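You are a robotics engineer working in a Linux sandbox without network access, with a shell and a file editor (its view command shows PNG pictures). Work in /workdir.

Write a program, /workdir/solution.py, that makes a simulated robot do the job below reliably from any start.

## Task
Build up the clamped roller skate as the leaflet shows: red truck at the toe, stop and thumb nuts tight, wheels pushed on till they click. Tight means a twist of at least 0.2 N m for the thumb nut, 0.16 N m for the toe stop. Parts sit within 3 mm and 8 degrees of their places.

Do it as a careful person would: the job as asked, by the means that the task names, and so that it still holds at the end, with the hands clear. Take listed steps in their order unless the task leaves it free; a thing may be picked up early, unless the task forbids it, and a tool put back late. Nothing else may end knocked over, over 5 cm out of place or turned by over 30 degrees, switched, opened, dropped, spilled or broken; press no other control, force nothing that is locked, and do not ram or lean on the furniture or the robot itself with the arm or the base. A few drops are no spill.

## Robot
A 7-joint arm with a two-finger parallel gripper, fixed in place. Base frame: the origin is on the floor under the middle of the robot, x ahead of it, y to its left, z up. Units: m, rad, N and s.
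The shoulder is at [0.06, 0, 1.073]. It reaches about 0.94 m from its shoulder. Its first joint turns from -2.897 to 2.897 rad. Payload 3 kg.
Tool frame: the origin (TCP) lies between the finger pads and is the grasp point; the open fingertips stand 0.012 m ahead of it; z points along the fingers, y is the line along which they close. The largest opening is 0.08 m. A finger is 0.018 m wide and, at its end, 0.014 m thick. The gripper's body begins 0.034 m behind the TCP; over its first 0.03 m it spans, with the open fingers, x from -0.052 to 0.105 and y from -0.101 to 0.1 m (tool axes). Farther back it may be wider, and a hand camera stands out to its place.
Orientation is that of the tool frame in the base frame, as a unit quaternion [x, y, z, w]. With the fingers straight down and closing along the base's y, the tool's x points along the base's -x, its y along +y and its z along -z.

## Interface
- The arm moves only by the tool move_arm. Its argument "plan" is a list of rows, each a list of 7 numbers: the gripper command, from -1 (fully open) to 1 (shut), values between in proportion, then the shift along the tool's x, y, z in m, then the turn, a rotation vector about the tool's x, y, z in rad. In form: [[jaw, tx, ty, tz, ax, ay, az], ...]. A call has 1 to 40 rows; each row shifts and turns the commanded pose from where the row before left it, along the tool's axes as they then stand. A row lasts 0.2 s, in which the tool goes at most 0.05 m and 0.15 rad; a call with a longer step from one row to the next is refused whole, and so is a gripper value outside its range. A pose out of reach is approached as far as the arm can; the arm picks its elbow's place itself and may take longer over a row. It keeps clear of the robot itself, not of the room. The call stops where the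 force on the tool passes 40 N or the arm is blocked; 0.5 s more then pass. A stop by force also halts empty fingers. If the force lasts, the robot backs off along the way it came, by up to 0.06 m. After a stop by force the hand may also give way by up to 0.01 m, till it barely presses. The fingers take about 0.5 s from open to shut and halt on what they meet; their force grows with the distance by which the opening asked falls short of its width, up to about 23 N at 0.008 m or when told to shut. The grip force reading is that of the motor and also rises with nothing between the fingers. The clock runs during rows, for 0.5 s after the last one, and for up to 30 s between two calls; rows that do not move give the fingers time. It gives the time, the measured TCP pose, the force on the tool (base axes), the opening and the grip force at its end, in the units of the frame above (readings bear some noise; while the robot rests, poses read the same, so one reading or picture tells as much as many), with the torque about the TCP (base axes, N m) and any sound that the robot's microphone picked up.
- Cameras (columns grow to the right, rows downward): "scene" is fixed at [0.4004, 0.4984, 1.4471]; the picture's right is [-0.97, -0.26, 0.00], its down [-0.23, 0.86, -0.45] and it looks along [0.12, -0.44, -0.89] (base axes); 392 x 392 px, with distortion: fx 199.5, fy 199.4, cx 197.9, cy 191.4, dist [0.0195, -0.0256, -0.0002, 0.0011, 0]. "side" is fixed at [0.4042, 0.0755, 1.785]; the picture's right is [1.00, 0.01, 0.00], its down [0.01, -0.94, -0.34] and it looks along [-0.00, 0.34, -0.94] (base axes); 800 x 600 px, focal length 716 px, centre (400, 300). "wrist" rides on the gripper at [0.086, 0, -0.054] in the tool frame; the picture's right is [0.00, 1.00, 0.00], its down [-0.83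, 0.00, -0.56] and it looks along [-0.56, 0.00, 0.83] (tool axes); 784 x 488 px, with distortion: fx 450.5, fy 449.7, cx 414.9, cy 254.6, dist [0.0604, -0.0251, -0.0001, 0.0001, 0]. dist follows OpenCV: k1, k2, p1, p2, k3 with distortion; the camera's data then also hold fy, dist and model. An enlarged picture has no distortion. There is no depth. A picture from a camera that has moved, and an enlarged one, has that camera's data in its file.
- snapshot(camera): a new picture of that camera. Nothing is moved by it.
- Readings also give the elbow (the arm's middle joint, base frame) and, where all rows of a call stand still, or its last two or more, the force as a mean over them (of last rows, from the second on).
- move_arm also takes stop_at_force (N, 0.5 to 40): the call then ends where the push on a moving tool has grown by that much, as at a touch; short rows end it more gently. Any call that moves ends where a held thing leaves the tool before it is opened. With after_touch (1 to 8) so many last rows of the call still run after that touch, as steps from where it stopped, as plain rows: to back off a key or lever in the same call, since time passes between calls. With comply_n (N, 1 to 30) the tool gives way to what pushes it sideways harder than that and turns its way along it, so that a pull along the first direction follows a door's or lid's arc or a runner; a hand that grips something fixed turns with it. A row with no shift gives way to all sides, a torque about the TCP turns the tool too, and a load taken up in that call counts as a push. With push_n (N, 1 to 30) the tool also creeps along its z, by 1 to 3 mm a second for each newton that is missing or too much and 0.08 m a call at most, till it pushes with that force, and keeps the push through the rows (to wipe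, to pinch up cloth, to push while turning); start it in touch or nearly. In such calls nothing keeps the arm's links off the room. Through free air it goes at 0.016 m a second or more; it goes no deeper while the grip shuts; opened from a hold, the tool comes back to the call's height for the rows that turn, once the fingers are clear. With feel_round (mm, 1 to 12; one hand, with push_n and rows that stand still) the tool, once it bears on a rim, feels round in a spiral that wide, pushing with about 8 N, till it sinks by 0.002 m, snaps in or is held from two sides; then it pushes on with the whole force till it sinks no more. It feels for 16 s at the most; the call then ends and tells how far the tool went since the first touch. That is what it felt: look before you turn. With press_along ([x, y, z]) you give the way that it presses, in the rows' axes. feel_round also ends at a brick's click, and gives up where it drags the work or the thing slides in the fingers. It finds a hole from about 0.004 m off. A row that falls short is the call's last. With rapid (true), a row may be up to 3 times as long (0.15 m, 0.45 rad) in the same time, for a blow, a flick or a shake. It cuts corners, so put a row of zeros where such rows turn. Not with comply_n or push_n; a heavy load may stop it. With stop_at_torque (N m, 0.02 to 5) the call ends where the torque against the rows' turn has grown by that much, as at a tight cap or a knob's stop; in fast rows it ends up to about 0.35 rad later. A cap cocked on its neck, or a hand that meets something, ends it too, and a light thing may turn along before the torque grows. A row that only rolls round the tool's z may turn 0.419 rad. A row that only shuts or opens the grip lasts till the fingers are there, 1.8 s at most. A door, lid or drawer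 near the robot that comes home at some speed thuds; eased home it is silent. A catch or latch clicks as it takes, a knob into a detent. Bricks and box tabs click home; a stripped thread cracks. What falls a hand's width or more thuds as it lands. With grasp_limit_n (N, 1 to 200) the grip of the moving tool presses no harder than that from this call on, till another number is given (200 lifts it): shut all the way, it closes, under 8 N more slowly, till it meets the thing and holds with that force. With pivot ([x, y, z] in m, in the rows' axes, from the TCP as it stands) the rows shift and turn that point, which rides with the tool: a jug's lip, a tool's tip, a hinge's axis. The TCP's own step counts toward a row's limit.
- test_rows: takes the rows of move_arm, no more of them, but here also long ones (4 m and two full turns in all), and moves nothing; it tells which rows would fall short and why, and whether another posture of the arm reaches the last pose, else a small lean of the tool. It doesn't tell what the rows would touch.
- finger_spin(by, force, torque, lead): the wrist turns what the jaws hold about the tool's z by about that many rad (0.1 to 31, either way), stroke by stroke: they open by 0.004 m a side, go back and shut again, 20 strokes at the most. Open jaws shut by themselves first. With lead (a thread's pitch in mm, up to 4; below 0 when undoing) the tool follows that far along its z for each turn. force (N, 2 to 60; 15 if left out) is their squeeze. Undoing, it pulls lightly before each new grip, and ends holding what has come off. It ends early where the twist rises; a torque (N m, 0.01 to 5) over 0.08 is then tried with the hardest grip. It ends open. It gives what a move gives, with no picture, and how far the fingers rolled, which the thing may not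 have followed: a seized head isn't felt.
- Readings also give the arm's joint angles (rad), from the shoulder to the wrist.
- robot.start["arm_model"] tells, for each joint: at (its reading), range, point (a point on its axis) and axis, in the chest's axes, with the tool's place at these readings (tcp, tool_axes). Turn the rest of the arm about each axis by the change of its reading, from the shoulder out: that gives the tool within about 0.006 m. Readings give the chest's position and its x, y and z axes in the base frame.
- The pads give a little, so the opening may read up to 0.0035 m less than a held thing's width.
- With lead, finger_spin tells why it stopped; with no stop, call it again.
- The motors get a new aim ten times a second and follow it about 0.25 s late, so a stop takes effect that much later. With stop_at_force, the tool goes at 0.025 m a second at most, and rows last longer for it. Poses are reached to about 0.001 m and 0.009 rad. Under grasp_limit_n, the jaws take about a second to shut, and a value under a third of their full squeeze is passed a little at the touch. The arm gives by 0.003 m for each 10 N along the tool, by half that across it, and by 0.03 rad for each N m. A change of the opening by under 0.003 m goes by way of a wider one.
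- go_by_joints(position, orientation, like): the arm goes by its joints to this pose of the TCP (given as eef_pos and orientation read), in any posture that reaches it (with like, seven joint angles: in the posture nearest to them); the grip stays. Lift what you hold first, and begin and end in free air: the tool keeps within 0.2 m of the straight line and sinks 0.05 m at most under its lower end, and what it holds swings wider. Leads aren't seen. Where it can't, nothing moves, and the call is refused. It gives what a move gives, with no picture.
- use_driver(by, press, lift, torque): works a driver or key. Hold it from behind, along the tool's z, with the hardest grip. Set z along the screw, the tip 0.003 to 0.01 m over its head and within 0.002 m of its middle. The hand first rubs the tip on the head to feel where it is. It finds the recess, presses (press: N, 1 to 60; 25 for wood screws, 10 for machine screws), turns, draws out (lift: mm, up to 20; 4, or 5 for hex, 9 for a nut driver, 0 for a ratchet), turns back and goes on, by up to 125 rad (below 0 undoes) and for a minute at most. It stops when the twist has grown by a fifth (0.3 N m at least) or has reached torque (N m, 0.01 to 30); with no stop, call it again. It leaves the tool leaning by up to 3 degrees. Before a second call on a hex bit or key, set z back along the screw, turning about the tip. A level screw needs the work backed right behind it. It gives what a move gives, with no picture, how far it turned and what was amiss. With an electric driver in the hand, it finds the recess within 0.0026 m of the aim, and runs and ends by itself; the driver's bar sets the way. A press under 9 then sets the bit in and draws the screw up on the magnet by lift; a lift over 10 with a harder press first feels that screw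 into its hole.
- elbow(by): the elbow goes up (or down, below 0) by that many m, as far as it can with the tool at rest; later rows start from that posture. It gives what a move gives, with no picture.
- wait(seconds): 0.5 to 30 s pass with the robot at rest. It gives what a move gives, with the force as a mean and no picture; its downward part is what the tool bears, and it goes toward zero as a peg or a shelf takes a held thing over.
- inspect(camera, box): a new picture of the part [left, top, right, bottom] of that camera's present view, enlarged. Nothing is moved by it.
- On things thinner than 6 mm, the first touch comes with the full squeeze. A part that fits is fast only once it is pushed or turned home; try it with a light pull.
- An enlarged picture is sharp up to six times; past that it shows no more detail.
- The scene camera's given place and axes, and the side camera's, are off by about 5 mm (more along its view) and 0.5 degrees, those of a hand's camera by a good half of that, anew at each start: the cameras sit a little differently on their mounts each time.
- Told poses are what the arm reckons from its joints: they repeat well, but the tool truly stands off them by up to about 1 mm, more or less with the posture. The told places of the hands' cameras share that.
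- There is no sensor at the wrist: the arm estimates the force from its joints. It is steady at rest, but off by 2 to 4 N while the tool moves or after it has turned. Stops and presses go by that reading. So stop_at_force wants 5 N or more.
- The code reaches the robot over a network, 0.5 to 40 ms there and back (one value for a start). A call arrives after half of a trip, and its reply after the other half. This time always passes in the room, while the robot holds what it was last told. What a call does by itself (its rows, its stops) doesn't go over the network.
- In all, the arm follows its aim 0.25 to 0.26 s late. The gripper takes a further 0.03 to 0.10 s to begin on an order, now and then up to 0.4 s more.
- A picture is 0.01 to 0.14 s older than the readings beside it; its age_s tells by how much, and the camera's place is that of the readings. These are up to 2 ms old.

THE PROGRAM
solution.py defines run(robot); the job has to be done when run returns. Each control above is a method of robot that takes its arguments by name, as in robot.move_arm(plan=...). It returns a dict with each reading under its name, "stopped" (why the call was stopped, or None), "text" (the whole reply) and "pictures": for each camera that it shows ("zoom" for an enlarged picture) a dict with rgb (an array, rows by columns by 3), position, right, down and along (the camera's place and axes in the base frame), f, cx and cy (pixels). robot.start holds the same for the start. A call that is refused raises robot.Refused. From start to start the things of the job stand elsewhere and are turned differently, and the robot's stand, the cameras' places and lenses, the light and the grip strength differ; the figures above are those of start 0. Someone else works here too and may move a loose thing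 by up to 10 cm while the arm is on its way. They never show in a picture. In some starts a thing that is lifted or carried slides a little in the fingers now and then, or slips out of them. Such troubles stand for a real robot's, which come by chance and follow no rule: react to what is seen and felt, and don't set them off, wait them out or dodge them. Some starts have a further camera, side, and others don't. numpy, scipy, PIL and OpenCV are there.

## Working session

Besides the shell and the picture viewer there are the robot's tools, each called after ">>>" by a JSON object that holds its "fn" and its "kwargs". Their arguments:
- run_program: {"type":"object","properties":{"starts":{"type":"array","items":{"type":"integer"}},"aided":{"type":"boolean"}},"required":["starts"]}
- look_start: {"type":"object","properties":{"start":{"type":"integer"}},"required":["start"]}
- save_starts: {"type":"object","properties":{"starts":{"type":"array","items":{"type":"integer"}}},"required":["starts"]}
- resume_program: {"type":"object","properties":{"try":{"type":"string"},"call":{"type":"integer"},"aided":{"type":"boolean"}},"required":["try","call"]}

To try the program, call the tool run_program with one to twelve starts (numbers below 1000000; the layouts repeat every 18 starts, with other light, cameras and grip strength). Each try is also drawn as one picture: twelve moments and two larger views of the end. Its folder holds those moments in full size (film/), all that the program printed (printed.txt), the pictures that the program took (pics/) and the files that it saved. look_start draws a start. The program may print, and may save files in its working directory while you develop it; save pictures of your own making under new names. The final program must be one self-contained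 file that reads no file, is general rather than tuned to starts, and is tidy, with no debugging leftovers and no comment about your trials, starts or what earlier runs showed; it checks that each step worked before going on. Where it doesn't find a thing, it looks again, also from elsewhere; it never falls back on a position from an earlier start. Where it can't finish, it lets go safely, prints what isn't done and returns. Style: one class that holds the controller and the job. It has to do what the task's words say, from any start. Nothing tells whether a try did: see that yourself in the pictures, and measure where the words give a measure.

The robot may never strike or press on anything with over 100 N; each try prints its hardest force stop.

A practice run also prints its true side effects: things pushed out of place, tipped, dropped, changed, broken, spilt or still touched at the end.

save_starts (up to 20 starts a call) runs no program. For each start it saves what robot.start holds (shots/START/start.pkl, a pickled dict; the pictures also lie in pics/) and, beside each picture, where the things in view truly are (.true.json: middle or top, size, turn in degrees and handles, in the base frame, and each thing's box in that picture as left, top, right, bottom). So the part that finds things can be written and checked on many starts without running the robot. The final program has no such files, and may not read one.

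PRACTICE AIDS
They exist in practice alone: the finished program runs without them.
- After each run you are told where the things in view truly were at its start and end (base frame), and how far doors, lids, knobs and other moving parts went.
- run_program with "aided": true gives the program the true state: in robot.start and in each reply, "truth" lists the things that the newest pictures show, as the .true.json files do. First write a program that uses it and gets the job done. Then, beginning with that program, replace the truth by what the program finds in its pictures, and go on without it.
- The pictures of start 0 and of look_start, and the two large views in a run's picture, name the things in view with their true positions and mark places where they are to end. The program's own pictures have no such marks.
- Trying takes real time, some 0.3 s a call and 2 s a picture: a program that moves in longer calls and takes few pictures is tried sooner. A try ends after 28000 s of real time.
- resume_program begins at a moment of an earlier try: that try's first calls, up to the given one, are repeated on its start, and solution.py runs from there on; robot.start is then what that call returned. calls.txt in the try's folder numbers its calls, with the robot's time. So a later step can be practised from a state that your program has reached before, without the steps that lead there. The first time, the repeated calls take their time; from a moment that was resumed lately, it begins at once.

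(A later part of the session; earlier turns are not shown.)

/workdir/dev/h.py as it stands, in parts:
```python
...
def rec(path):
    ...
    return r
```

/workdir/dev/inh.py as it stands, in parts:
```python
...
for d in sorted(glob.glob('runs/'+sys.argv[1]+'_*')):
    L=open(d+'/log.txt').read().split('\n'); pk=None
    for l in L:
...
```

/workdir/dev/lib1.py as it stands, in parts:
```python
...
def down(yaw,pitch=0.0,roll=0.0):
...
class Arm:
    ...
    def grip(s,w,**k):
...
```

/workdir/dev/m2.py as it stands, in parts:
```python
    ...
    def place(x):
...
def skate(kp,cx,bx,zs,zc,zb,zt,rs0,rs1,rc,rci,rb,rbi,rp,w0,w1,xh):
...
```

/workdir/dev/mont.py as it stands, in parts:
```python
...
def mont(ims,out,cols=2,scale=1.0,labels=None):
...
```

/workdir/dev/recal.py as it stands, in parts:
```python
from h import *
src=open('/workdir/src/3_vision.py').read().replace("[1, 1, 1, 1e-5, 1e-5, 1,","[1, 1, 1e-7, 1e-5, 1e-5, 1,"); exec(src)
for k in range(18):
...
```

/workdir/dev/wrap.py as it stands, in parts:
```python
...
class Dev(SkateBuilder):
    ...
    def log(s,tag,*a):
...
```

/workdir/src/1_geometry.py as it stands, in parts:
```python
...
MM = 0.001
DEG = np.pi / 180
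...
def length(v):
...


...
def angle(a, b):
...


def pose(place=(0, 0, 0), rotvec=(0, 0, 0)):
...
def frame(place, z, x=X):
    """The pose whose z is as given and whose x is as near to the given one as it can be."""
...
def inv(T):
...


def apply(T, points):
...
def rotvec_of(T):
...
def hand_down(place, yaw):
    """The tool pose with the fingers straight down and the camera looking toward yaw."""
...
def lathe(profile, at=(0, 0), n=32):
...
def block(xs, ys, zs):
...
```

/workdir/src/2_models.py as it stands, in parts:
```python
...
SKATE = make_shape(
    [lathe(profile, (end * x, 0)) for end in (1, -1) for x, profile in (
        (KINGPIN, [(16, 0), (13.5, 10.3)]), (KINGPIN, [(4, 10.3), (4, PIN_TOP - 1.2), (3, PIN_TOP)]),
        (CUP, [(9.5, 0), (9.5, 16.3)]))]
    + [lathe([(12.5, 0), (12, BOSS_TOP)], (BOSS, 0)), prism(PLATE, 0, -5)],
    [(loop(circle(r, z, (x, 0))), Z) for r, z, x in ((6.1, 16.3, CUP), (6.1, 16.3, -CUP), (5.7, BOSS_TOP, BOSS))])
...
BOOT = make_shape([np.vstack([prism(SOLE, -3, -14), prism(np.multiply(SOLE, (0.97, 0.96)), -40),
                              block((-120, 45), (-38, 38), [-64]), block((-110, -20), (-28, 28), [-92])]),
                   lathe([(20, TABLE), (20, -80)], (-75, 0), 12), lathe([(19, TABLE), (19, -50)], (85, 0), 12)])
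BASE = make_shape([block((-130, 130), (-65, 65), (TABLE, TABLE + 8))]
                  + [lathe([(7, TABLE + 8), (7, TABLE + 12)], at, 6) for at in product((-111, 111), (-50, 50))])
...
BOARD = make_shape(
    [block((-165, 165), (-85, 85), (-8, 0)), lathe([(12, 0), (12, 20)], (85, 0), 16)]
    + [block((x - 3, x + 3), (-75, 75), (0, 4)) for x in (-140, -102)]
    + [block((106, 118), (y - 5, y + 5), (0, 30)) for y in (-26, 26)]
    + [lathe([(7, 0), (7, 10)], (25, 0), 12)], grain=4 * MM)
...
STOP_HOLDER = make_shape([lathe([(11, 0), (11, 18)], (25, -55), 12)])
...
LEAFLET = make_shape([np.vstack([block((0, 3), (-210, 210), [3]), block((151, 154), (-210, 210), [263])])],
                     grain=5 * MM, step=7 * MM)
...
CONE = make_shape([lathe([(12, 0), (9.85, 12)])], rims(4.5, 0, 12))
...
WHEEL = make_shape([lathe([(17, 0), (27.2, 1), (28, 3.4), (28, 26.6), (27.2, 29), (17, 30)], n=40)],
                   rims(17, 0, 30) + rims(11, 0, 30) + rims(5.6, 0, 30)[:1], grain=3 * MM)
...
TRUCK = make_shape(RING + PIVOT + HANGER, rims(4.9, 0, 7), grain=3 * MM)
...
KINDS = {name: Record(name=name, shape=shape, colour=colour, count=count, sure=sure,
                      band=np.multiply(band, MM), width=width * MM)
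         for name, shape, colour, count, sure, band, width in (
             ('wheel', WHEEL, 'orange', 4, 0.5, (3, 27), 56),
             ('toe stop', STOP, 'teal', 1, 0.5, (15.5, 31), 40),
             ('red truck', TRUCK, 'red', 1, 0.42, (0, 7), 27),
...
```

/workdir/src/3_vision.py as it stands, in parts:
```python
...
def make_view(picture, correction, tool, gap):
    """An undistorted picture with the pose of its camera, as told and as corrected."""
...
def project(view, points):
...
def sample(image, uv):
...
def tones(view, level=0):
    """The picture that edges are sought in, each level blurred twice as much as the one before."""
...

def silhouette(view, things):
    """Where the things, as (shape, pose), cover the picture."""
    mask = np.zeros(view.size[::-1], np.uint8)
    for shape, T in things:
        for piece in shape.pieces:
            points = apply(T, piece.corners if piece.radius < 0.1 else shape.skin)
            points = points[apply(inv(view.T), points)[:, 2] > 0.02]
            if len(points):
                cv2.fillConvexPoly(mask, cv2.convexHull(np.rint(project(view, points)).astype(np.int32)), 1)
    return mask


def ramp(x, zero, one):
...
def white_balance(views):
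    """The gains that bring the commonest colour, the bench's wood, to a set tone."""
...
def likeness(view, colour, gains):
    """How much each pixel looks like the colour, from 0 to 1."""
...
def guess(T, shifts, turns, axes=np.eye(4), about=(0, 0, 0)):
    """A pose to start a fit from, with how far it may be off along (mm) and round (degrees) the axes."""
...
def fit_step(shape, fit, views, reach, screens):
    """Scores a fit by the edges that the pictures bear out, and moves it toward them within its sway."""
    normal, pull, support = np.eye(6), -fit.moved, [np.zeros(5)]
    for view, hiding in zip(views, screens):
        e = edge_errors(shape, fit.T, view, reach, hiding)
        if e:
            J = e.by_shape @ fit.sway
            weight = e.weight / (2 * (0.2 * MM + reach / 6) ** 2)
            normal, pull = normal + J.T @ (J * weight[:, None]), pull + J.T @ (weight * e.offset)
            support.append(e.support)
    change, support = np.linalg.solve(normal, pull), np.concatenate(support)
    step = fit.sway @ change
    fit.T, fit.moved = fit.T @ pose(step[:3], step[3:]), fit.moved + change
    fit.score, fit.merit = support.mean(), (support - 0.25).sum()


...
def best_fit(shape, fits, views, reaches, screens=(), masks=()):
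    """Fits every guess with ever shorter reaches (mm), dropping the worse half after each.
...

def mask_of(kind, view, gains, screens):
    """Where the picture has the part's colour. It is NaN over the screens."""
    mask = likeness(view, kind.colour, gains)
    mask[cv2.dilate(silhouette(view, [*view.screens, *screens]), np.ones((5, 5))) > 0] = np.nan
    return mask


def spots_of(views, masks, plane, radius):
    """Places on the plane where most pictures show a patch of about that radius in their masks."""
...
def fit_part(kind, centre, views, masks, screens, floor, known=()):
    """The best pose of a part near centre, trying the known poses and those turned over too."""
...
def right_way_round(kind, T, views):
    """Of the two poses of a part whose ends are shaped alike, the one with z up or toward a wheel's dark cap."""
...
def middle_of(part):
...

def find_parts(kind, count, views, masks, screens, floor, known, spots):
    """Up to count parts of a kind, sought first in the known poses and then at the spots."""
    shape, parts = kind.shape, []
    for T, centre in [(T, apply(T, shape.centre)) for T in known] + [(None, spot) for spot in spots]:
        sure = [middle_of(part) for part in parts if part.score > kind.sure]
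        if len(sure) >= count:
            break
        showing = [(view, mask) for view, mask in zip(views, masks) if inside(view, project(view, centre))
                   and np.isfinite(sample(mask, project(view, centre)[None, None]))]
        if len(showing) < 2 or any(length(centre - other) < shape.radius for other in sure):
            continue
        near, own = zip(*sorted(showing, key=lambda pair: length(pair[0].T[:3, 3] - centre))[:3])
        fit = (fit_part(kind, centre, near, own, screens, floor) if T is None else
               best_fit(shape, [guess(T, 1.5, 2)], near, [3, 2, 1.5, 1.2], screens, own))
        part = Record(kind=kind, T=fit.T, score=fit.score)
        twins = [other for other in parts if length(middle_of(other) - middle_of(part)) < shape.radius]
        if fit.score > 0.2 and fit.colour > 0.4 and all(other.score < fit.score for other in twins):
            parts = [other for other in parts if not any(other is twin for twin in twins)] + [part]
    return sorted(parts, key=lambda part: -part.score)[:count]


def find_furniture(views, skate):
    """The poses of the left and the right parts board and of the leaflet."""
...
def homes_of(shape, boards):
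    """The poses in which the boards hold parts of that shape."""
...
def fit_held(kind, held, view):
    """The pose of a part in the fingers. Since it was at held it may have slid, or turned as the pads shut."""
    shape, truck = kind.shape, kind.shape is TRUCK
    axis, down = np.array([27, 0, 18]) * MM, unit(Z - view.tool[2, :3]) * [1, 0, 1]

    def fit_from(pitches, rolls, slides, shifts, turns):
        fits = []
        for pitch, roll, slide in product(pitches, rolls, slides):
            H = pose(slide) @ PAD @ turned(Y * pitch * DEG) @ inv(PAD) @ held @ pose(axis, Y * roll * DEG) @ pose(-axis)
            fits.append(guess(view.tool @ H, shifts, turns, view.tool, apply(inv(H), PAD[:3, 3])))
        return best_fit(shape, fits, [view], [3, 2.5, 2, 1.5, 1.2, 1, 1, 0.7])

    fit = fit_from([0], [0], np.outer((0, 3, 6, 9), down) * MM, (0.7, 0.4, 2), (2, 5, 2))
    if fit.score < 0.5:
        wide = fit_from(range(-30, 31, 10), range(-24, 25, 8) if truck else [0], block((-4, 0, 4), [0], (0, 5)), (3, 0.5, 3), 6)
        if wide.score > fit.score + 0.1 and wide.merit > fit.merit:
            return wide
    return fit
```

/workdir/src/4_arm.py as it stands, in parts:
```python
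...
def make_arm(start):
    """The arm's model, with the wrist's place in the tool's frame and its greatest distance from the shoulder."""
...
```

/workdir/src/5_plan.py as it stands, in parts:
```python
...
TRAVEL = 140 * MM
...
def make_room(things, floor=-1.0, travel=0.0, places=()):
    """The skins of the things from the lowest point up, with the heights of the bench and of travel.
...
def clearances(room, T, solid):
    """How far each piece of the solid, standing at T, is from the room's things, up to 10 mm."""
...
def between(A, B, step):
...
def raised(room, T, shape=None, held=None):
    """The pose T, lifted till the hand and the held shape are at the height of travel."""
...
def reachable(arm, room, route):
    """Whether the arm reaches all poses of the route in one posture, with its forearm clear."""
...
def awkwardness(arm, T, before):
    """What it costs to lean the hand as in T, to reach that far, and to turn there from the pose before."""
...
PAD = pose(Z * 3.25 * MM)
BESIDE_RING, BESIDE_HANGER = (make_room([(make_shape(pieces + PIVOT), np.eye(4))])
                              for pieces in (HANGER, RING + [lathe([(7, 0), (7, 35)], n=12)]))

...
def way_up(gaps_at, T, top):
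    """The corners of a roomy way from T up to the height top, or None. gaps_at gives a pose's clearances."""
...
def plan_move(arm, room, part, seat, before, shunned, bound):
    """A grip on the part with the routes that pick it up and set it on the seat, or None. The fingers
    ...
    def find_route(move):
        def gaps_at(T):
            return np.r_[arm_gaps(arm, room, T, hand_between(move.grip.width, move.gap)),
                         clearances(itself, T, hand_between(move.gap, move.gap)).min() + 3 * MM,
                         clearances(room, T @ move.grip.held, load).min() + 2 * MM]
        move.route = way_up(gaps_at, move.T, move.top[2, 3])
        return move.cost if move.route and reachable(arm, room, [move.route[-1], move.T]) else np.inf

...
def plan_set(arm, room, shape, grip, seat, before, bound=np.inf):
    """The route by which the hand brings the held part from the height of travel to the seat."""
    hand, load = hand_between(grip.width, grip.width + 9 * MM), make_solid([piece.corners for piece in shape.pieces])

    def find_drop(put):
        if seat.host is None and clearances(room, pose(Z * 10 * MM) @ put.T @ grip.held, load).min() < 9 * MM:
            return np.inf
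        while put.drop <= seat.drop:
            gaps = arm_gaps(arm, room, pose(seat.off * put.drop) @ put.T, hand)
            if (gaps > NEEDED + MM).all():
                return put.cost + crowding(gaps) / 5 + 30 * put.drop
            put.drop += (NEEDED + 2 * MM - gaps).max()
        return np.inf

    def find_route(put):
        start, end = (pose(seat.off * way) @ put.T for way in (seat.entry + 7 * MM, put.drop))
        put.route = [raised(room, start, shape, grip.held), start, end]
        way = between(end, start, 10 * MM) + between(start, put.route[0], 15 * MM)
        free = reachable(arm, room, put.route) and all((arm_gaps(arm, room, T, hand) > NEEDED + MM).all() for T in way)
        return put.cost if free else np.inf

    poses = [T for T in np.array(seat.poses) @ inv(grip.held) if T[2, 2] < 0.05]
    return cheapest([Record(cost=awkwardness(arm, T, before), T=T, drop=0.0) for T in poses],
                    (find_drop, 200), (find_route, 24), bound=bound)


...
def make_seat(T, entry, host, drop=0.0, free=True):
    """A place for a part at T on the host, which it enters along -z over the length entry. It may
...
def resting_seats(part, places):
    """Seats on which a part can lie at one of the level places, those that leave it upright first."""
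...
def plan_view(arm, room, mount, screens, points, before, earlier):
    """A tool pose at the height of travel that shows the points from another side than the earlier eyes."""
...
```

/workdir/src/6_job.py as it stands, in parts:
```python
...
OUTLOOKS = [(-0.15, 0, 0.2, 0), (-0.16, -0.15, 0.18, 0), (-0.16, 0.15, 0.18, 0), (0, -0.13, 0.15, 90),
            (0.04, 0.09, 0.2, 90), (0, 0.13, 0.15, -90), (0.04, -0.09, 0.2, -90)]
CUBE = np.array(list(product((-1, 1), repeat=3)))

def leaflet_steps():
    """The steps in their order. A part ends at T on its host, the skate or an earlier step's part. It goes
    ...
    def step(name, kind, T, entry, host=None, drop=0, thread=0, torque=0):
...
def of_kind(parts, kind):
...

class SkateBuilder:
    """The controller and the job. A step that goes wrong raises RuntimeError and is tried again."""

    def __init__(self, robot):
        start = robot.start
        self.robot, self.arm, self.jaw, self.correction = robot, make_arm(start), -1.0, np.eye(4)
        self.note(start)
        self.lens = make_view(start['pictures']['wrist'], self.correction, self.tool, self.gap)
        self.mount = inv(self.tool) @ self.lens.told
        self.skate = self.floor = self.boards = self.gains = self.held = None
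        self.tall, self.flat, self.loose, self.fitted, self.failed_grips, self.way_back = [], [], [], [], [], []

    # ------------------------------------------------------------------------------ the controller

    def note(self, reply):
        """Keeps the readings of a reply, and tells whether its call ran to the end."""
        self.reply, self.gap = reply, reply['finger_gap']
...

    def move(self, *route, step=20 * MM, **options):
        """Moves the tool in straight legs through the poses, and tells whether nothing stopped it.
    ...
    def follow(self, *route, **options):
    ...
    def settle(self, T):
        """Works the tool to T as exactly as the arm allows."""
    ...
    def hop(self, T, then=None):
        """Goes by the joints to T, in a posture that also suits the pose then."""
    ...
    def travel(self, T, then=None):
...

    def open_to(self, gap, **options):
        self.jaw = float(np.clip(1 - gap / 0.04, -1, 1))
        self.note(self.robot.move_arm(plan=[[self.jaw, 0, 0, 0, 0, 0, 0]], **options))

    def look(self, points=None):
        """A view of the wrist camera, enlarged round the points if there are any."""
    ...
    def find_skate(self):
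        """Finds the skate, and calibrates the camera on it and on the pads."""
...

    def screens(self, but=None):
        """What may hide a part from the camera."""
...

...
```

View /tmp/a.png

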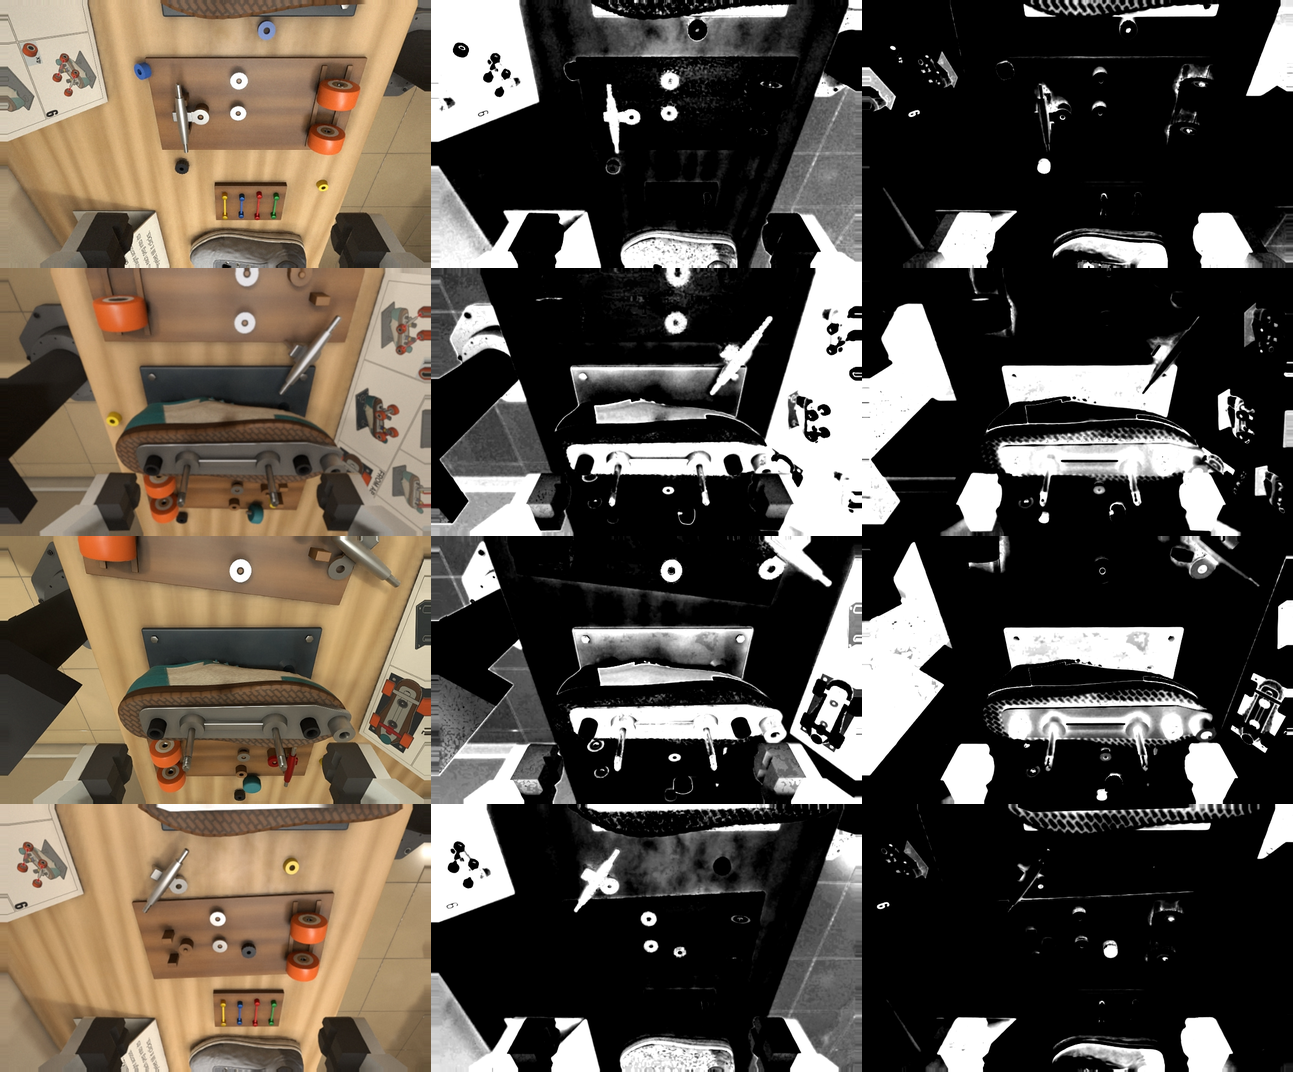

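```bash
cd /workdir; cp -r src /tmp/src_017; python3 - <<'E'
def sub(f,a,b,n=1):
    s=open(f).read(); assert s.count(a)>=1,(f,a); open(f,'w').write(s.replace(a,b) if n==0 else s.replace(a,b,n))
V='src/3_vision.py'
sub(V,'''def silhouette(view, things):
    """Where the things, as (shape, pose), cover the picture."""''','''def silhouette(view, things, level=0.0):
    """Where the things, as (shape, pose), cover the picture with pieces that rise above the level."""''')
sub(V,"            if len(points):\n","            if len(points) and points[:, 2].max() > level:\n")
sub(V,'''def mask_of(kind, view, gains, screens):
    """Where the picture has the part's colour. It is NaN over the screens."""
    mask = likeness(view, kind.colour, gains)
    mask[cv2.dilate(silhouette(view, [*view.screens, *screens]), np.ones((5, 5))) > 0] = np.nan
    return mask
''','''def mask_of(kind, view, gains, screens, level):
    """Where the picture has the part's colour. It is NaN where screens may hide a part at that level."""
    mask = likeness(view, kind.colour, gains)
    mask[cv2.dilate(silhouette(view, [*view.screens, *screens], level), np.ones((5, 5))) > 0] = np.nan
    return mask


def change_of(view, earlier):
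    """Where the picture differs from an earlier one taken from the same place."""
    rays = np.dstack([*np.meshgrid(*map(np.arange, view.size)), np.ones(view.size[::-1])])
    rays[..., :2] = (rays[..., :2] - view.middle) / view.focal
    before = sample(tones(earlier, 1), project(earlier, apply(view.T, 0.3 * rays)))
    return np.float32(ramp(length(tones(view, 1) - before), 0.15, 0.35))
''')
sub(V,"    fit.score, fit.merit = support.mean(), (support - 0.25).sum()","    fit.score, fit.merit, fit.seen = support.mean(), (support - 0.25).sum(), len(support) - 5")
sub(V,'''def find_parts(kind, count, views, masks, screens, floor, known, spots):
    """Up to count parts of a kind, sought first in the known poses and then at the spots."""
    shape, parts = kind.shape, []
''','''def make_part(kind, T, score=1.0):
    """A part at T. lead is how far it must be drawn before it is free."""
    return Record(kind=kind, T=T, score=score, lead=np.zeros(3))


def find_parts(kind, count, views, masks, screens, floor, parts, known, spots):
    """Makes the parts of a kind up to count, seeking first in the known poses and then at the spots."""
    shape = kind.shape
''')
sub(V,"part = Record(kind=kind, T=fit.T, score=fit.score)","part = make_part(kind, fit.T, fit.score)")
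sub(V,"(0.7, 0.4, 2), (2, 5, 2))\n    if fit.score < 0.5:","(1, 0.4, 2), (2, 4 if shifty else 1.5, 2))\n    if fit.score < (0.5 if shifty else 0.25):")
sub(V,"    shape, truck = kind.shape, kind.shape is TRUCK\n    axis,","    shape, truck, shifty = kind.shape, kind.shape is TRUCK, kind.shape is TRUCK or kind.shape is CONE\n    axis,")
open(V,'a').write('''

def fit_on_seat(kind, goal, entry, views, masks, screens):
    """The pose of a part that is at the goal, or caught on the way there, or None."""
    shape = kind.shape
    fits = [guess(goal @ pose(Z * way), (0.7, 0.7, 2), 2) for way in np.arange(MM, entry + 3 * MM, 3 * MM)]
    fit = best_fit(shape, fits, views, [2.5, 2, 1.5, 1, 1], screens, masks)
    if shape is TRUCK and fit.score < 0.4:
        fits = [guess(goal @ pose(Z * way * MM, Z * yaw * DEG), (1, 1, 3), 5) for way in (1, 9, 17) for yaw in range(0, 360, 8)]
        turned_fit = best_fit(shape, fits, views, [4, 3, 2.5, 2, 1.5, 1, 1], screens, masks)
        fit = turned_fit if turned_fit.score > fit.score + 0.05 else fit
    return fit
''')
P='src/5_plan.py'
sub(P,"RING + [lathe([(7, 0), (7, 35)], n=12)]))","RING + [lathe([(7, 0), (7, 35)], n=12), block((21.8, 32.2), (-15, 15), (0, 14))]))")
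sub(P,"""        move.route = way_up(gaps_at, move.T, move.top[2, 3])
        return move.cost if move.route and reachable(arm, room, [move.route[-1], move.T]) else np.inf""","""        way = way_up(gaps_at, pose(part.lead) @ move.T, move.top[2, 3])
        if not way or not reachable(arm, room, [way[-1], move.T]):
            return np.inf
        move.route = [move.T] * int(part.lead.any()) + way
        return move.cost""")
E
cat > dev/seat.py <<'E'
import sys; sys.path.insert(0,'dev')
from h import *
import re,collections
steps=leaflet_steps(); R=collections.defaultdict(list)
for d in sorted(glob.glob('runs/'+sys.argv[1]+'_*')):
    for l in open(d+'/log.txt'):
        if l.startswith('=='): name=l[3:l.index(' call')]; k=[s.name for s in steps].index(name)
        m=re.match(r'  (\d+) check (\w+) s(\S+)',l)
        if m and k<13:
            r=rec(d[5:]+'/'+m.group(1)); ok=float(m.group(3))>.22
            for j,tag,scr in ((k,'true' if ok else 'astray',r.scr),(k+2,'empty',r.screens)):
                if j>12 or (tag=='empty' and (k==0 or not ok)): continue
                st=steps[j]; goal=r.S@st.T
                masks=[mask_of(st.kind,v,r.gains,[],0) for v in r.V]
                f=fit_on_seat(st.kind,goal,st.entry,r.V,masks,scr); D=inv(goal)@f.T
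                R[st.kind.name,tag].append('%.0f/%.0f/%.0f'%(f.score*100,f.colour*100,D[2,3]*1000)+('y%.0f'%(rotvec_of(D)[2]/DEG) if tag!='true' and st.kind.shape is TRUCK else ''))
for k in sorted(R): print(k,' '.join(R[k]))
E
python3 dev/seat.py '01[67]'
```

```text
('blue cushion', 'empty') 19/0/49 20/0/49 67/0/10 64/10/3 12/0/49 22/0/48 19/0/49 19/0/49 29/0/49 21/0/50 17/0/49 15/0/49 20/0/48 21/0/48 14/0/48 19/0/49 49/10/1 65/1/9 23/0/45 12/0/48 72/0/9 79/1/9 21/0/49 21/0/49 63/7/1 52/7/1
('blue cushion', 'true') 88/93/1 81/87/2 82/92/0 79/91/1 83/91/1 82/91/1 67/90/1 75/93/-0 76/86/0 86/92/1 80/91/1 81/92/0 57/88/1 71/89/2 75/91/1 71/91/1 76/91/1 78/88/1
('red truck', 'astray') 17/41/-0y-0
('red truck', 'empty') 14/0/37y-0 15/0/37y0 16/2/37y-0 14/0/37y0 18/0/34y-0 19/1/18y-80 14/0/37y-0 13/1/38y-1 21/2/17y-7
('red truck', 'true') 45/79/1 42/78/2 43/78/1 43/77/1 41/78/1 42/78/0 48/78/1 46/78/1
('silver truck', 'astray') 17/38/4y-0 15/46/-0y0 24/81/19y8
('silver truck', 'empty') 10/55/28y-0 16/39/31y0 15/39/4y-0 17/37/32y-0 20/34/34y-1 13/26/37y-0 15/45/26y-0 15/35/4y1 14/38/32y-0
('silver truck', 'true') 48/92/2 42/92/2 44/92/1 59/88/1 43/89/3
('thumb nut', 'true') 49/90/2 49/97/1 40/86/2 47/95/1 53/89/1 57/95/1 50/91/1 51/96/1
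('toe stop', 'true') 35/95/2 56/97/0 50/96/1 42/95/0 42/97/1 54/97/0 41/95/2 55/97/0 52/96/1
('washer', 'empty') 24/23/5 16/19/10 17/42/10 20/27/7 22/28/3 24/16/3 17/63/17 17/44/11 26/29/1
('washer', 'true') 62/88/1 62/89/1 60/79/37 72/93/37 63/95/1 65/87/1 63/94/2 72/88/1 62/97/0 58/94/1 70/93/0 69/99/1 75/90/0 67/86/0 58/98/0 60/94/1 65/92/37 67/93/36 70/93/0 69/85/1 60/87/37 72/91/37 68/93/1 70/85/0 62/71/37 62/81/37
('yellow cushion', 'astray') 20/0/4
('yellow cushion', 'empty') 24/0/5 23/0/1 31/0/0 24/0/4 18/0/0 26/0/19 23/0/3 23/0/13 19/4/20 24/0/21 23/0/-0 25/0/4 24/0/0
('yellow cushion', 'true') 58/77/2 76/76/2 77/73/2 85/72/2 71/79/2 84/80/1 71/78/1 84/78/1 79/80/2
```

```bash
cd /workdir; python3 - <<'E'
import sys; sys.path.insert(0,'dev')
from h import *
fs=[glob.glob('runs/017_start'+p+'*.jpg')[0] for p in ['13/032','3602/035','3604/039','3600/039']]
mont(fs,'/tmp/a.png',2,.62,[f[13:] for f in fs])
E
```

```text
(no output)
```

View /tmp/a.png

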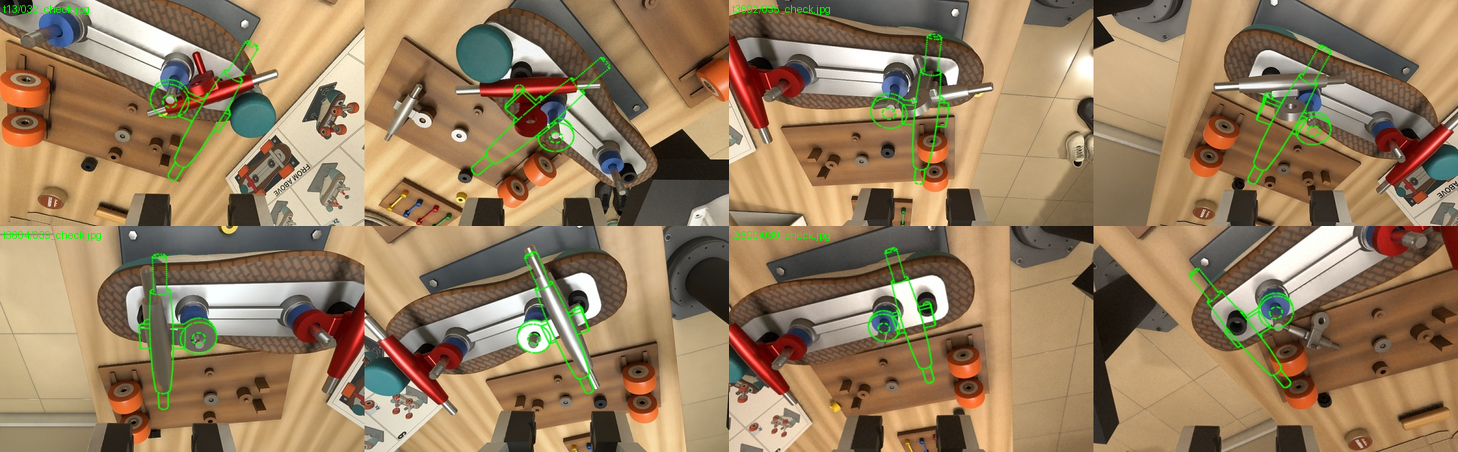

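```bash
cd /workdir; python3 - <<'E'
s=open('src/3_vision.py').read()
i=s.index("\n\ndef fit_on_seat")
s=s[:i]+'''

def fit_on_seat(kind, goal, entry, views, masks, screens):
    """The best pose of a part that is at the goal or caught on the way there. A truck may also lie askew."""
    shape = kind.shape
    fits = [guess(goal @ pose(Z * way), (0.7, 0.7, 2), 2) for way in np.arange(MM, entry + 3 * MM, 3 * MM)]
    fit = best_fit(shape, fits, views, [2.5, 2, 1.5, 1, 1], screens, masks)
    if shape is TRUCK and fit.score < 0.35:
        askew = fit_part(kind, apply(goal, shape.centre), views, masks, screens, goal[2, 3] - 30 * MM)
        return askew if askew.score > fit.score + 0.1 else fit
    return fit
'''
open('src/3_vision.py','w').write(s)
E
python3 dev/seat.py '01[67]' | grep truck
```

```text
('red truck', 'astray') 61/79/20y-34
('red truck', 'empty') 45/1/31y-108 30/0/12y-72 27/1/18y-79 14/0/37y0 18/0/34y-0 44/2/20y54 14/0/37y-0 13/1/38y-1 13/0/38y-1
('red truck', 'true') 38/78/1 35/77/1 35/76/1 43/77/1 41/78/1 45/78/1 48/78/1 46/78/1
('silver truck', 'astray') 17/38/4y-0 64/75/26y-39 60/89/18y4
('silver truck', 'empty') 21/67/-15y-102 16/39/31y0 15/39/4y-0 17/37/32y-0 32/60/-2y-59 13/26/37y-0 15/45/26y-0 15/35/4y1 14/38/32y-0
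('silver truck', 'true') 43/93/1 42/92/2 44/92/1 59/88/1 43/89/3
```

```bash
cd /workdir; python3 - <<'E'
def sub(f,a,b,n=1):
    s=open(f).read(); assert s.count(a)>=1,(f,a); open(f,'w').write(s.replace(a,b) if n==0 else s.replace(a,b,n))
V='src/3_vision.py'
sub(V,"(0.7, 0.7, 2), 2) for way in np.arange(MM, entry + 3 * MM, 3 * MM)]\n    fit = best_fit(shape, fits, views, [2.5, 2, 1.5, 1, 1], screens, masks)","(0.8, 0.8, 2), 3) for way in np.arange(MM, entry + 3 * MM, 3 * MM)]\n    fit = best_fit(shape, fits, views, [2.5, 2.5, 2, 1.5, 1.5, 1, 1], screens, masks)")
sub(V,"askew if askew.score > fit.score + 0.1 else fit","askew if askew.score > kind.sure else fit")
s=open('src/6_job.py').read()
head=s[:s.index("class SkateBuilder:")]
ctl=s[s.index("    # ------------------------------------------------------------------------------ the controller"):s.index("    def screens(self")]
head=head.replace("CUBE = np.array","TRIES = 8\nCUBE = np.array")
new=head+'''class SkateBuilder:
    """The controller and the job. Whatever goes wrong raises RuntimeError, and the step is tried again."""

    def __init__(self, robot):
        start = robot.start
        self.robot, self.arm, self.jaw, self.correction = robot, make_arm(start), -1.0, np.eye(4)
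        self.note(start)
        self.lens = make_view(start['pictures']['wrist'], self.correction, self.tool, self.gap)
        self.mount = inv(self.tool) @ self.lens.told
        self.steps, self.dice = leaflet_steps(), np.random.default_rng(0)
        self.skate = self.floor = self.boards = self.gains = self.held = None
        self.tall, self.flat, self.loose, self.first_views, self.failed_grips, self.way_back = [], [], [], [], [], []

'''+ctl+'''    def fitted(self):
        return [step.part for step in self.steps if step.part]

    def screens(self, but=None):
        """What may hide a part from the camera."""
        return self.tall + [(part.kind.shape, part.T) for part in self.fitted() + self.loose if part is not but]

    def room(self, but=None, places=(), later=()):
        return make_room([*self.flat, *self.screens(but), *later], self.floor, self.skate[2, 3] + TRAVEL, places)

    def look_round(self, outlooks):
        return [self.look() for x, y, z, yaw in outlooks if self.hop(self.skate @ hand_down((x, y, z), yaw * DEG))]

    def survey(self):
        """Looks over the whole bench and finds the parts that are not fitted yet. If some are missing, it
        looks again from elsewhere, and also seeks them on the skate and its base, where the view has changed."""
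        self.open_to(0.08)
        views = self.look_round(OUTLOOKS)
        if len(views) < 3:
            raise RuntimeError('the bench cannot be looked over')
        if not self.boards:
            self.first_views, self.gains = views, white_balance(views)
            *self.boards, leaflet = (fit.T for fit in find_furniture(views, self.skate))
            self.tall = [(BOOT, self.skate), (SKATE, self.skate), (LEAFLET, leaflet)]
            self.flat = [(BASE, self.skate), (STOP_HOLDER, self.boards[1])] + [(BOARD, board) for board in self.boards]
        before, self.loose = self.loose, []
        off_base = [1 - silhouette(view, [(BASE, self.skate)]) for view in views]
        for kind in KINDS.values():
            known = [part.T for part in of_kind(before, kind)] or homes_of(kind.shape, self.boards)
            self.seek(kind, views, self.floor, off_base if kind.colour in ('black', 'metal') else [1] * len(views), known)
        if any(map(self.lacks, KINDS.values())):
            changes = list(map(change_of, views, self.first_views))
            views = views + self.look_round(OUTLOOKS + self.dice.uniform(-1, 1, (len(OUTLOOKS), 4)) * (0.08, 0.15, 0, 50))
            for kind in KINDS.values():
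                self.seek(kind, views, self.floor, changes)
                self.seek(kind, views, self.skate[2, 3] - 2 * MM, changes)
                self.seek(kind, views, self.floor, [1] * len(views))

    def lacks(self, kind):
        return sum(part.score > kind.sure for part in of_kind(self.fitted() + self.loose, kind)) < kind.count

    def seek(self, kind, views, level, hints, known=()):
        """Seeks the missing parts of a kind at that level, where the views' hints allow."""
        if self.lacks(kind):
            found, count = of_kind(self.loose, kind), kind.count - len(of_kind(self.fitted(), kind))
            self.loose = [part for part in self.loose if part.kind is not kind]
            screens, size = self.screens(), min(kind.shape.radius, 32 * MM)
            masks = [mask_of(kind, view, self.gains, screens, level + 5 * MM) for view in views]
            plane = pose(Z * (level + 0.8 * size - self.skate[2, 3])) @ self.skate
            spots = spots_of(views, [mask * hint for mask, hint in zip(masks, hints)], plane, size)
            self.loose += find_parts(kind, count, views, masks, screens, level, found, known, spots[:count + 4])

    def study(self, part, screens, reach=np.zeros(3)):
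        """Two enlarged views, from different sides, of a part and of where it would be if shifted by reach."""
        shape, views = part.kind.shape, []
        points, box = apply(part.T, shape.skin[::len(shape.skin) // 20]), middle_of(part) + CUBE * (shape.radius + 4 * MM)
        room = Record(travel=self.skate[2, 3] + TRAVEL)
        for _ in range(2):
            plan = plan_view(self.arm, room, self.mount, screens, points, self.tool, [view.T[:3, 3] for view in views])
            if plan is None:
                raise RuntimeError(f'no view of the {part.kind.name} was found')
            self.travel(plan.T)
            views.append(self.look(np.vstack([box, middle_of(part) + reach])))
        return views

    def locate(self, part):
        """Measures a loose part closely."""
        screens = self.screens(part)
        views = self.study(part, screens)
        masks = [mask_of(part.kind, view, self.gains, screens, middle_of(part)[2]) for view in views]
        fit = fit_part(part.kind, middle_of(part), views, masks, screens, self.floor, [part.T])
        self.log('locate', views, part.kind.shape, fit, inv(part.T) @ fit.T)
        if fit.score < 0.28 or fit.colour < 0.4:
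            raise RuntimeError(f'the {part.kind.name} is no longer where it was')
        part.T = right_way_round(part.kind, fit.T, views)

    def examine(self, step):
        """Looks for the step's part on its seat, and tells whether it is in its place."""
        goal, screens = self.goal_of(step), self.screens(step.part)
        views = self.study(make_part(step.kind, goal), screens, goal[:3, 2] * step.entry)
        masks = [mask_of(step.kind, view, self.gains, [], 0) for view in views]
        fit = fit_on_seat(step.kind, goal, step.entry, views, masks, screens)
        off = inv(goal) @ fit.T
        self.log('check', views, step.kind.shape, fit, off)
        step.part = make_part(step.kind, fit.T) if fit.score > 0.27 and fit.colour > 0.35 else None
        turn = length(rotvec_of(off)) if step.kind.shape is TRUCK else angle(off[:3, 2], Z)
        return bool(step.part) and length(off[:3, 3] - Z * MM) < 3 * MM and turn < 7 * DEG

    # ------------------------------------------------------------------------------- moving a part

    def plan(self, part, seats, bound=14, later=()):
        """The first move that takes the part to one of the seats at less than that cost, or None."""
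        room = self.room(part, [middle_of(part), seats[0].poses[0][:3, 3], seats[0].poses[-1][:3, 3]], later)
        moves = (plan_move(self.arm, room, part, seat, self.tool, self.failed_grips, bound) for seat in seats)
        return next(filter(None, moves), None)

    def free_seats(self, part):
        """Seats on the boards on which the part can be laid down."""
        places = [apply(board, place) for board in self.boards for place in block([-42], (-40, 0, 40), [0])]
        return resting_seats(part, [place for place in places if length(place - middle_of(part)) > 0.03])

    def best_move(self, part, seat, later=()):
        """The move to the seat, as it will be once the later parts are fitted, or a much easier one to a free place."""
        move = self.plan(part, [seat], later=later)
        if move and move.cost < 3.5:
            return move
        return self.plan(part, self.free_seats(part), move.cost - 1.5 if move else 14) or move

    def pick(self, move):
        """Grips the part and lifts it to the height of travel."""
        part, route = move.part, move.route
        shape = part.kind.shape
        way = [T for A, B in zip(route, route[1:]) for T in between(A, B, 4 * MM)]
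        near = next(T for T in way if T[2, 3] > move.T[2, 3] + shape.radius + 25 * MM)
        low, high = [T for T in route if T[2, 3] < near[2, 3]], [T for T in route if T[2, 3] > near[2, 3]]
        self.travel(route[-1], move.T)
        self.open_to(move.gap)
        self.way_back = high
        self.follow(*high[::-1], near, step=15 * MM)
        view, screens = self.look(middle_of(part) + CUBE * (shape.radius + 4 * MM)), self.screens(part)
        fit = best_fit(shape, [guess(part.T, (2, 2, 0.7), 2, about=shape.centre)], [view], [3, 2, 1.5, 1, 1], screens)
        shift = pose((apply(fit.T, shape.centre) - middle_of(part)) * (fit.seen > 25))
        self.log('pregrasp', view, shape, fit, shift)
        if fit.seen > 25 and fit.score < 0.25 or length(shift[:3, 3]) > 5 * MM:
            raise RuntimeError(f'the {part.kind.name} is no longer where it was')
        low = [shift @ T for T in low]
        self.way_back = [*low[1:], near, *high]
        self.failed_grips.append(move.T)
        if self.move(*low[::-1], step=4 * MM, stop_at_force=12):
            self.settle(low[0])
        elif length((self.tool - low[0])[:3, 3]) > 4 * MM:
            self.log('short', length((self.tool - low[0])[:3, 3]))
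            raise RuntimeError(f'the way to the {part.kind.name} is blocked')
        self.open_to(0)
        if not -5 * MM < self.gap - move.grip.width < 2 * MM:
            self.log('missed', self.gap)
            self.open_to(move.gap)
            raise RuntimeError(f'the grip missed the {part.kind.name}')
        self.held, part.lead = move, np.zeros(3)
        self.loose = [other for other in self.loose if other is not part]
        self.follow(*low[1:], near, step=6 * MM, stop_at_force=20)
        self.follow(*high)
        self.failed_grips.pop()
        self.way_back = []

    def measure_grip(self, move):
        """Measures the part in the fingers and the thing that it goes on. Gives how far that thing is off."""
        kind, host, T = move.part.kind, move.seat.host, self.tool @ move.grip.held
        view = self.look(np.vstack([apply(T, kind.shape.corners), apply(self.tool @ PAD, CUBE * 12 * MM),
                                    move.seat.poses[0][:3, 3] + CUBE * 22 * MM * bool(host)]))
        fit = fit_held(kind, move.grip.held, view)
        self.log('inhand', view, kind.shape, fit, inv(T) @ fit.T)
        if fit.score > (0.33 if kind.shape is TRUCK else 0.25):
            move.grip.held = inv(self.tool) @ fit.T
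        elif host and kind.shape is TRUCK:
            raise RuntimeError(f'the {kind.name} cannot be made out in the fingers')
        if not host:
            return np.eye(4)
        screens, loose = [(kind.shape, fit.T)] + self.screens(host)[2:], host.kind.shape is TRUCK
        fit = best_fit(host.kind.shape, [guess(host.T, (1, 1, 0.4), 1 if loose else 0.2)], [view], [2, 1.5, 1, 0.7], screens)
        self.log('host', view, host.kind.shape, fit, inv(host.T) @ fit.T)
        return fit.T @ inv(host.T) if fit.score > 0.25 else np.eye(4)

    def put(self, move):
        """Brings the held part to its seat, without letting go."""
        part, put = move.part, move.put
        for _ in range(6):
            if not self.way_back:
                self.travel(put.route[0], put.T)
            self.way_back = put.route[:1]
            self.follow(pose(Z * 8 * MM) @ put.route[1], step=15 * MM)
            error = self.measure_grip(move)
            T = put.goal @ inv(move.grip.held)
            if length(T[:3, 3] - put.T[:3, 3]) > 2.5 * MM or angle(T[:3, 2], put.T[:3, 2]) > 5 * DEG:
                self.retreat()
                put = plan_set(self.arm, self.room(), part.kind.shape, move.grip, move.seat, self.tool)
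                if put is None:
                    raise RuntimeError(f'the {part.kind.name} has slid in the fingers')
            elif self.enter(error @ T, move, put.drop):
                part.T = error @ put.goal
                return
            else:
                self.follow(self.way_back[0], step=5 * MM, stop_at_force=20)
        raise RuntimeError(f'the {part.kind.name} does not go on')

    def enter(self, T, move, drop):
        """Guides the held part over the mouth of its seat and on toward T. Tells whether it went on."""
        seat, shape = move.seat, move.part.kind.shape

        def at(way):
            return pose(seat.off * way) @ T

        def way_left():
            self.check_hold()
            return (self.tool[:3, 3] - T[:3, 3]) @ seat.off

        self.follow(at(seat.entry + 7 * MM), step=10 * MM)
        self.settle(at(seat.entry + 2.5 * MM))
        self.way_back.insert(0, at(seat.entry + 7 * MM))
        caught = max(drop + 1.5 * MM, seat.entry - 3 * MM)
        self.move(at(max(drop - MM, seat.entry - 7 * MM)), step=1.2 * MM, stop_at_force=10)
        if way_left() > caught and seat.host:
            self.log('blocked', way_left(), seat.entry)
            self.move(self.tool)
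            self.note(self.robot.move_arm(plan=[[self.jaw, 0, 0, 0, 0, 0, 0]] * 5, push_n=8, feel_round=4,
                                          press_along=(-seat.off @ self.tool[:3, :3]).tolist()))
            self.log('felt', way_left(), length((at(way_left()) - self.tool)[:3, 3]))
            if way_left() > caught or length((at(way_left()) - self.tool)[:3, 3]) > 5 * MM:
                return False
        if way_left() > drop + MM:
            self.move(pose(seat.off * (drop + 0.3 * MM - way_left())) @ self.tool, step=3 * MM, stop_at_force=12)
        self.log('entered', way_left(), drop)
        if not seat.host or seat.entry < 5 * MM:
            return True
        if shape is WHEEL:
            return self.push_home(seat.off, way_left())
        return way_left() < max(seat.drop, drop) + 2.5 * MM and self.give(self.tool[:3, 1], 6) < 3.3 * MM

    def check_hold(self):
        if self.gap < self.held.grip.width - 6 * MM or 'left the tool' in (self.reply['stopped'] or ''):
            raise RuntimeError(f'the {self.held.part.kind.name} has slipped out')

    def give(self, way, force):
        """How far the held part gives way, out of 5 mm, to a light push in that direction."""
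        self.move(self.tool)
        home = self.tool
        self.move(pose(way * 5 * MM) @ home, step=1.5 * MM, stop_at_force=force)
        self.check_hold()
        gave = (self.tool - home)[:3, 3] @ way
        self.log('gave', gave)
        self.move(home)
        return gave

    def push_home(self, off, left):
        """Pushes the held wheel along its axle till it clicks, and tells whether it then bears a light pull."""
        start = self.tool
        for force in (18, 30):
            self.move(pose(-off * (left + force * 0.7 * MM)) @ start, step=1.5 * MM, stop_at_force=force)
            self.check_hold()
            self.log('push', left + (self.tool - start)[:3, 3] @ off)
            if left + (self.tool - start)[:3, 3] @ off < 3 * MM and self.give(off, 8) < 1.5 * MM:
                return True
        return False

    def release(self):
        """Stops pressing, opens the fingers a little, and draws the hand back."""
        self.move(self.tool)
        self.open_to(self.gap + 10 * MM)
        self.held = None
        self.retreat()

    def retreat(self):
        """Goes back to the height of travel by the way that the hand came."""
        way = [T for T in self.way_back if T[2, 3] > self.tool[2, 3] - 4 * MM]
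        if way:
            self.follow(way[0], step=8 * MM)
        if way[1:]:
            self.follow(*way[1:])
        self.way_back = []

    def park(self, move):
        """Lays the held part down at a free place."""
        self.put(move)
        self.loose.append(move.part)
        self.release()

    def fetch(self, kind, seat):
        """Picks up a part of that kind in a grip that suits the seat, and returns the move.
        A part that cannot go there directly is laid down elsewhere first."""
        for _ in range(4):
            parts = sorted(of_kind(self.loose, kind), key=lambda part: length(middle_of(part) - seat.poses[0][:3, 3]))
            if not parts:
                raise RuntimeError(f'no {kind.name} was found')
            if not parts[0].lead.any():
                self.locate(parts[0])
            move = self.best_move(parts[0], seat)
            if move is None:
                raise RuntimeError(f'no grip on the {kind.name} was found')
            self.pick(move)
            if move.seat is seat:
                return move
            self.park(move)
        raise RuntimeError(f'the {kind.name} cannot be brought to its place')

    def let_go(self):
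        """Lays down what the hand still holds, and leaves the hand open at the height of travel."""
        move = self.held
        try:
            if move and self.gap > move.grip.width - 6 * MM:
                self.retreat()
                for move.seat in self.free_seats(move.part):
                    move.put = plan_set(self.arm, self.room(), move.part.kind.shape, move.grip, move.seat, self.tool)
                    if move.put:
                        return self.park(move)
                self.way_back = move.route[1:]
                self.travel(move.route[-1], move.T)
                self.move(*move.route[::-1], step=4 * MM, stop_at_force=8)
        except RuntimeError as trouble:
            print(f'laying down the {move.part.kind.name}: {trouble}')
        self.release() if self.held else self.retreat()

    # ------------------------------------------------------------------------------------- the steps

    def goal_of(self, step):
        return (step.host.part.T if step.host else self.skate) @ step.T

    def seat_of(self, step):
        host = step.host.part if step.host else Record(kind=Record(shape=SKATE), T=self.skate)
        return make_seat(self.goal_of(step) @ pose(Z * step.thread), step.entry - step.thread, host, step.drop,
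                         step.kind.shape is not TRUCK)

    def prepare(self):
        """Finds everything, and moves parts away from the skate that would be out of reach once others are fitted."""
        if not self.boards:
            self.find_skate()
        self.survey()
        for part in list(self.loose):
            if abs(apply(inv(self.skate), middle_of(part))[1]) < 0.13 and part.kind.shape is not WHEEL:
                last = max(k for k, step in enumerate(self.steps) if step.kind is part.kind)
                later = [(step.kind.shape, self.goal_of(step)) for step in self.steps[:last]]
                move = self.best_move(part, self.seat_of(self.steps[last]), later)
                if move and not move.seat.host:
                    self.locate(part)
                    move = self.plan(part, self.free_seats(part))
                    if move:
                        self.pick(move)
                        self.park(move)

    def install(self, step, again):
        """Does a step, or what an earlier try has left undone of it."""
        placed = again and self.examine(step)
        if again:
            self.survey()
        if not placed and not (step.thread and step.part):
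            self.bring(step)
        if step.thread:
            self.screw_down(step)
        if not self.examine(step):
            raise RuntimeError(f'the {step.kind.name} is not in its place')

    def bring(self, step):
        """Sets a part on its seat. One that is caught on the way there is taken off and set anew."""
        if step.host:
            self.measure_host(step.host.part)
        seat = self.seat_of(step)
        if step.part:
            part, step.part = step.part, None
            x, y, way = apply(inv(seat.poses[0]), part.T[:3, 3])
            part.lead = seat.off * (step.entry + 4 * MM - way) * (math.hypot(x, y) < 5 * MM)
            self.loose.append(part)
        move = self.fetch(step.kind, seat)
        self.put(move)
        step.part = move.part
        self.release()

    def measure_host(self, part):
        """Measures how a fitted truck stands now."""
        screens = self.screens(part)
        fit = best_fit(TRUCK, [guess(part.T, 1, 2)], self.study(part, screens), [2.5, 2, 1.5, 1, 1], screens)
        if fit.score > 0.27:
            part.T = fit.T

    def screw_down(self, step):
        """Turns a part that stands on its thread until it is tight."""
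        goal = self.goal_of(step)
        left, place = np.clip((step.part.T - goal)[2, 3], 0, step.thread), apply(goal, Z * (step.kind.band[1] + MM))
        toward = place - self.arm.shoulder
        end = hand_down(place, np.arctan2(toward[1], toward[0]) + 45 * DEG)
        self.travel(raised(self.room(), end), end)
        self.way_back = [self.tool]
        self.open_to(step.kind.width + 16 * MM)
        self.follow(pose(Z * (left + 20 * MM)) @ end, step=15 * MM)
        self.follow(pose(Z * left) @ end, step=4 * MM, stop_at_force=14)
        for n in range(5):
            self.settle(frame(place + Z * max(left - 3 * n * MM, 2.5 * MM), -Z, self.tool[:3, 0]))
            turning = self.note(self.robot.finger_spin(by=15, force=15, torque=step.torque, lead=1.25))
            self.way_back = [raised(self.room(), self.tool)]
            if not turning:
                break
        why = self.reply['stopped'] or 'it keeps turning'
        self.open_to(step.kind.width + 16 * MM)
        self.retreat()
        if 'torque' not in why:
            raise RuntimeError(f'the {step.kind.name} is not tight: {why}')

    def attempt(self, name, action):
        """Tries an action, which is told whether it was tried before, and tells whether it got done."""
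        for n in range(TRIES):
            try:
                self.let_go()
                action(n > 0)
                return True
            except (RuntimeError, self.robot.Refused) as trouble:
                print(f'{name}: {trouble}')
                self.log('!!', trouble)
        return False

    def build(self):
        self.attempt('looking round', lambda again: self.prepare())
        left = list(self.steps)
        while left and self.boards and self.attempt(left[0].name, lambda again: self.install(left[0], again)):
            left.pop(0)
        self.attempt('letting go', lambda again: None)
        print('Not done: ' + ', '.join(step.name for step in left) if left else 'The skate is built up.')


def run(robot):
    SkateBuilder(robot).build()
'''
new=new.replace('''    def open_to(self, gap, **options):
        self.jaw = float(np.clip(1 - gap / 0.04, -1, 1))
        self.note(self.robot.move_arm(plan=[[self.jaw, 0, 0, 0, 0, 0, 0]], **options))''','''    def open_to(self, gap):
        self.jaw = float(np.clip(1 - gap / 0.04, -1, 1))
        self.note(self.robot.move_arm(plan=[[self.jaw, 0, 0, 0, 0, 0, 0]], **({} if gap else {'grasp_limit_n': 200})))''')
open('src/6_job.py','w').write(new)
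P='src/5_plan.py'
sub(P,"Record(cost=awkwardness(arm, T, before), T=T, drop=0.0) for T in poses]","Record(cost=awkwardness(arm, T, before), T=T, goal=T @ grip.held, drop=0.0) for T in poses]")
sub(P,"clearances(room, pose(Z * 10 * MM) @ put.T @ grip.held, load)","clearances(room, pose(Z * 10 * MM) @ put.goal, load)")
E
grep -n "grasp_limit" dev/*.py | head
```

```text
(no output)
```

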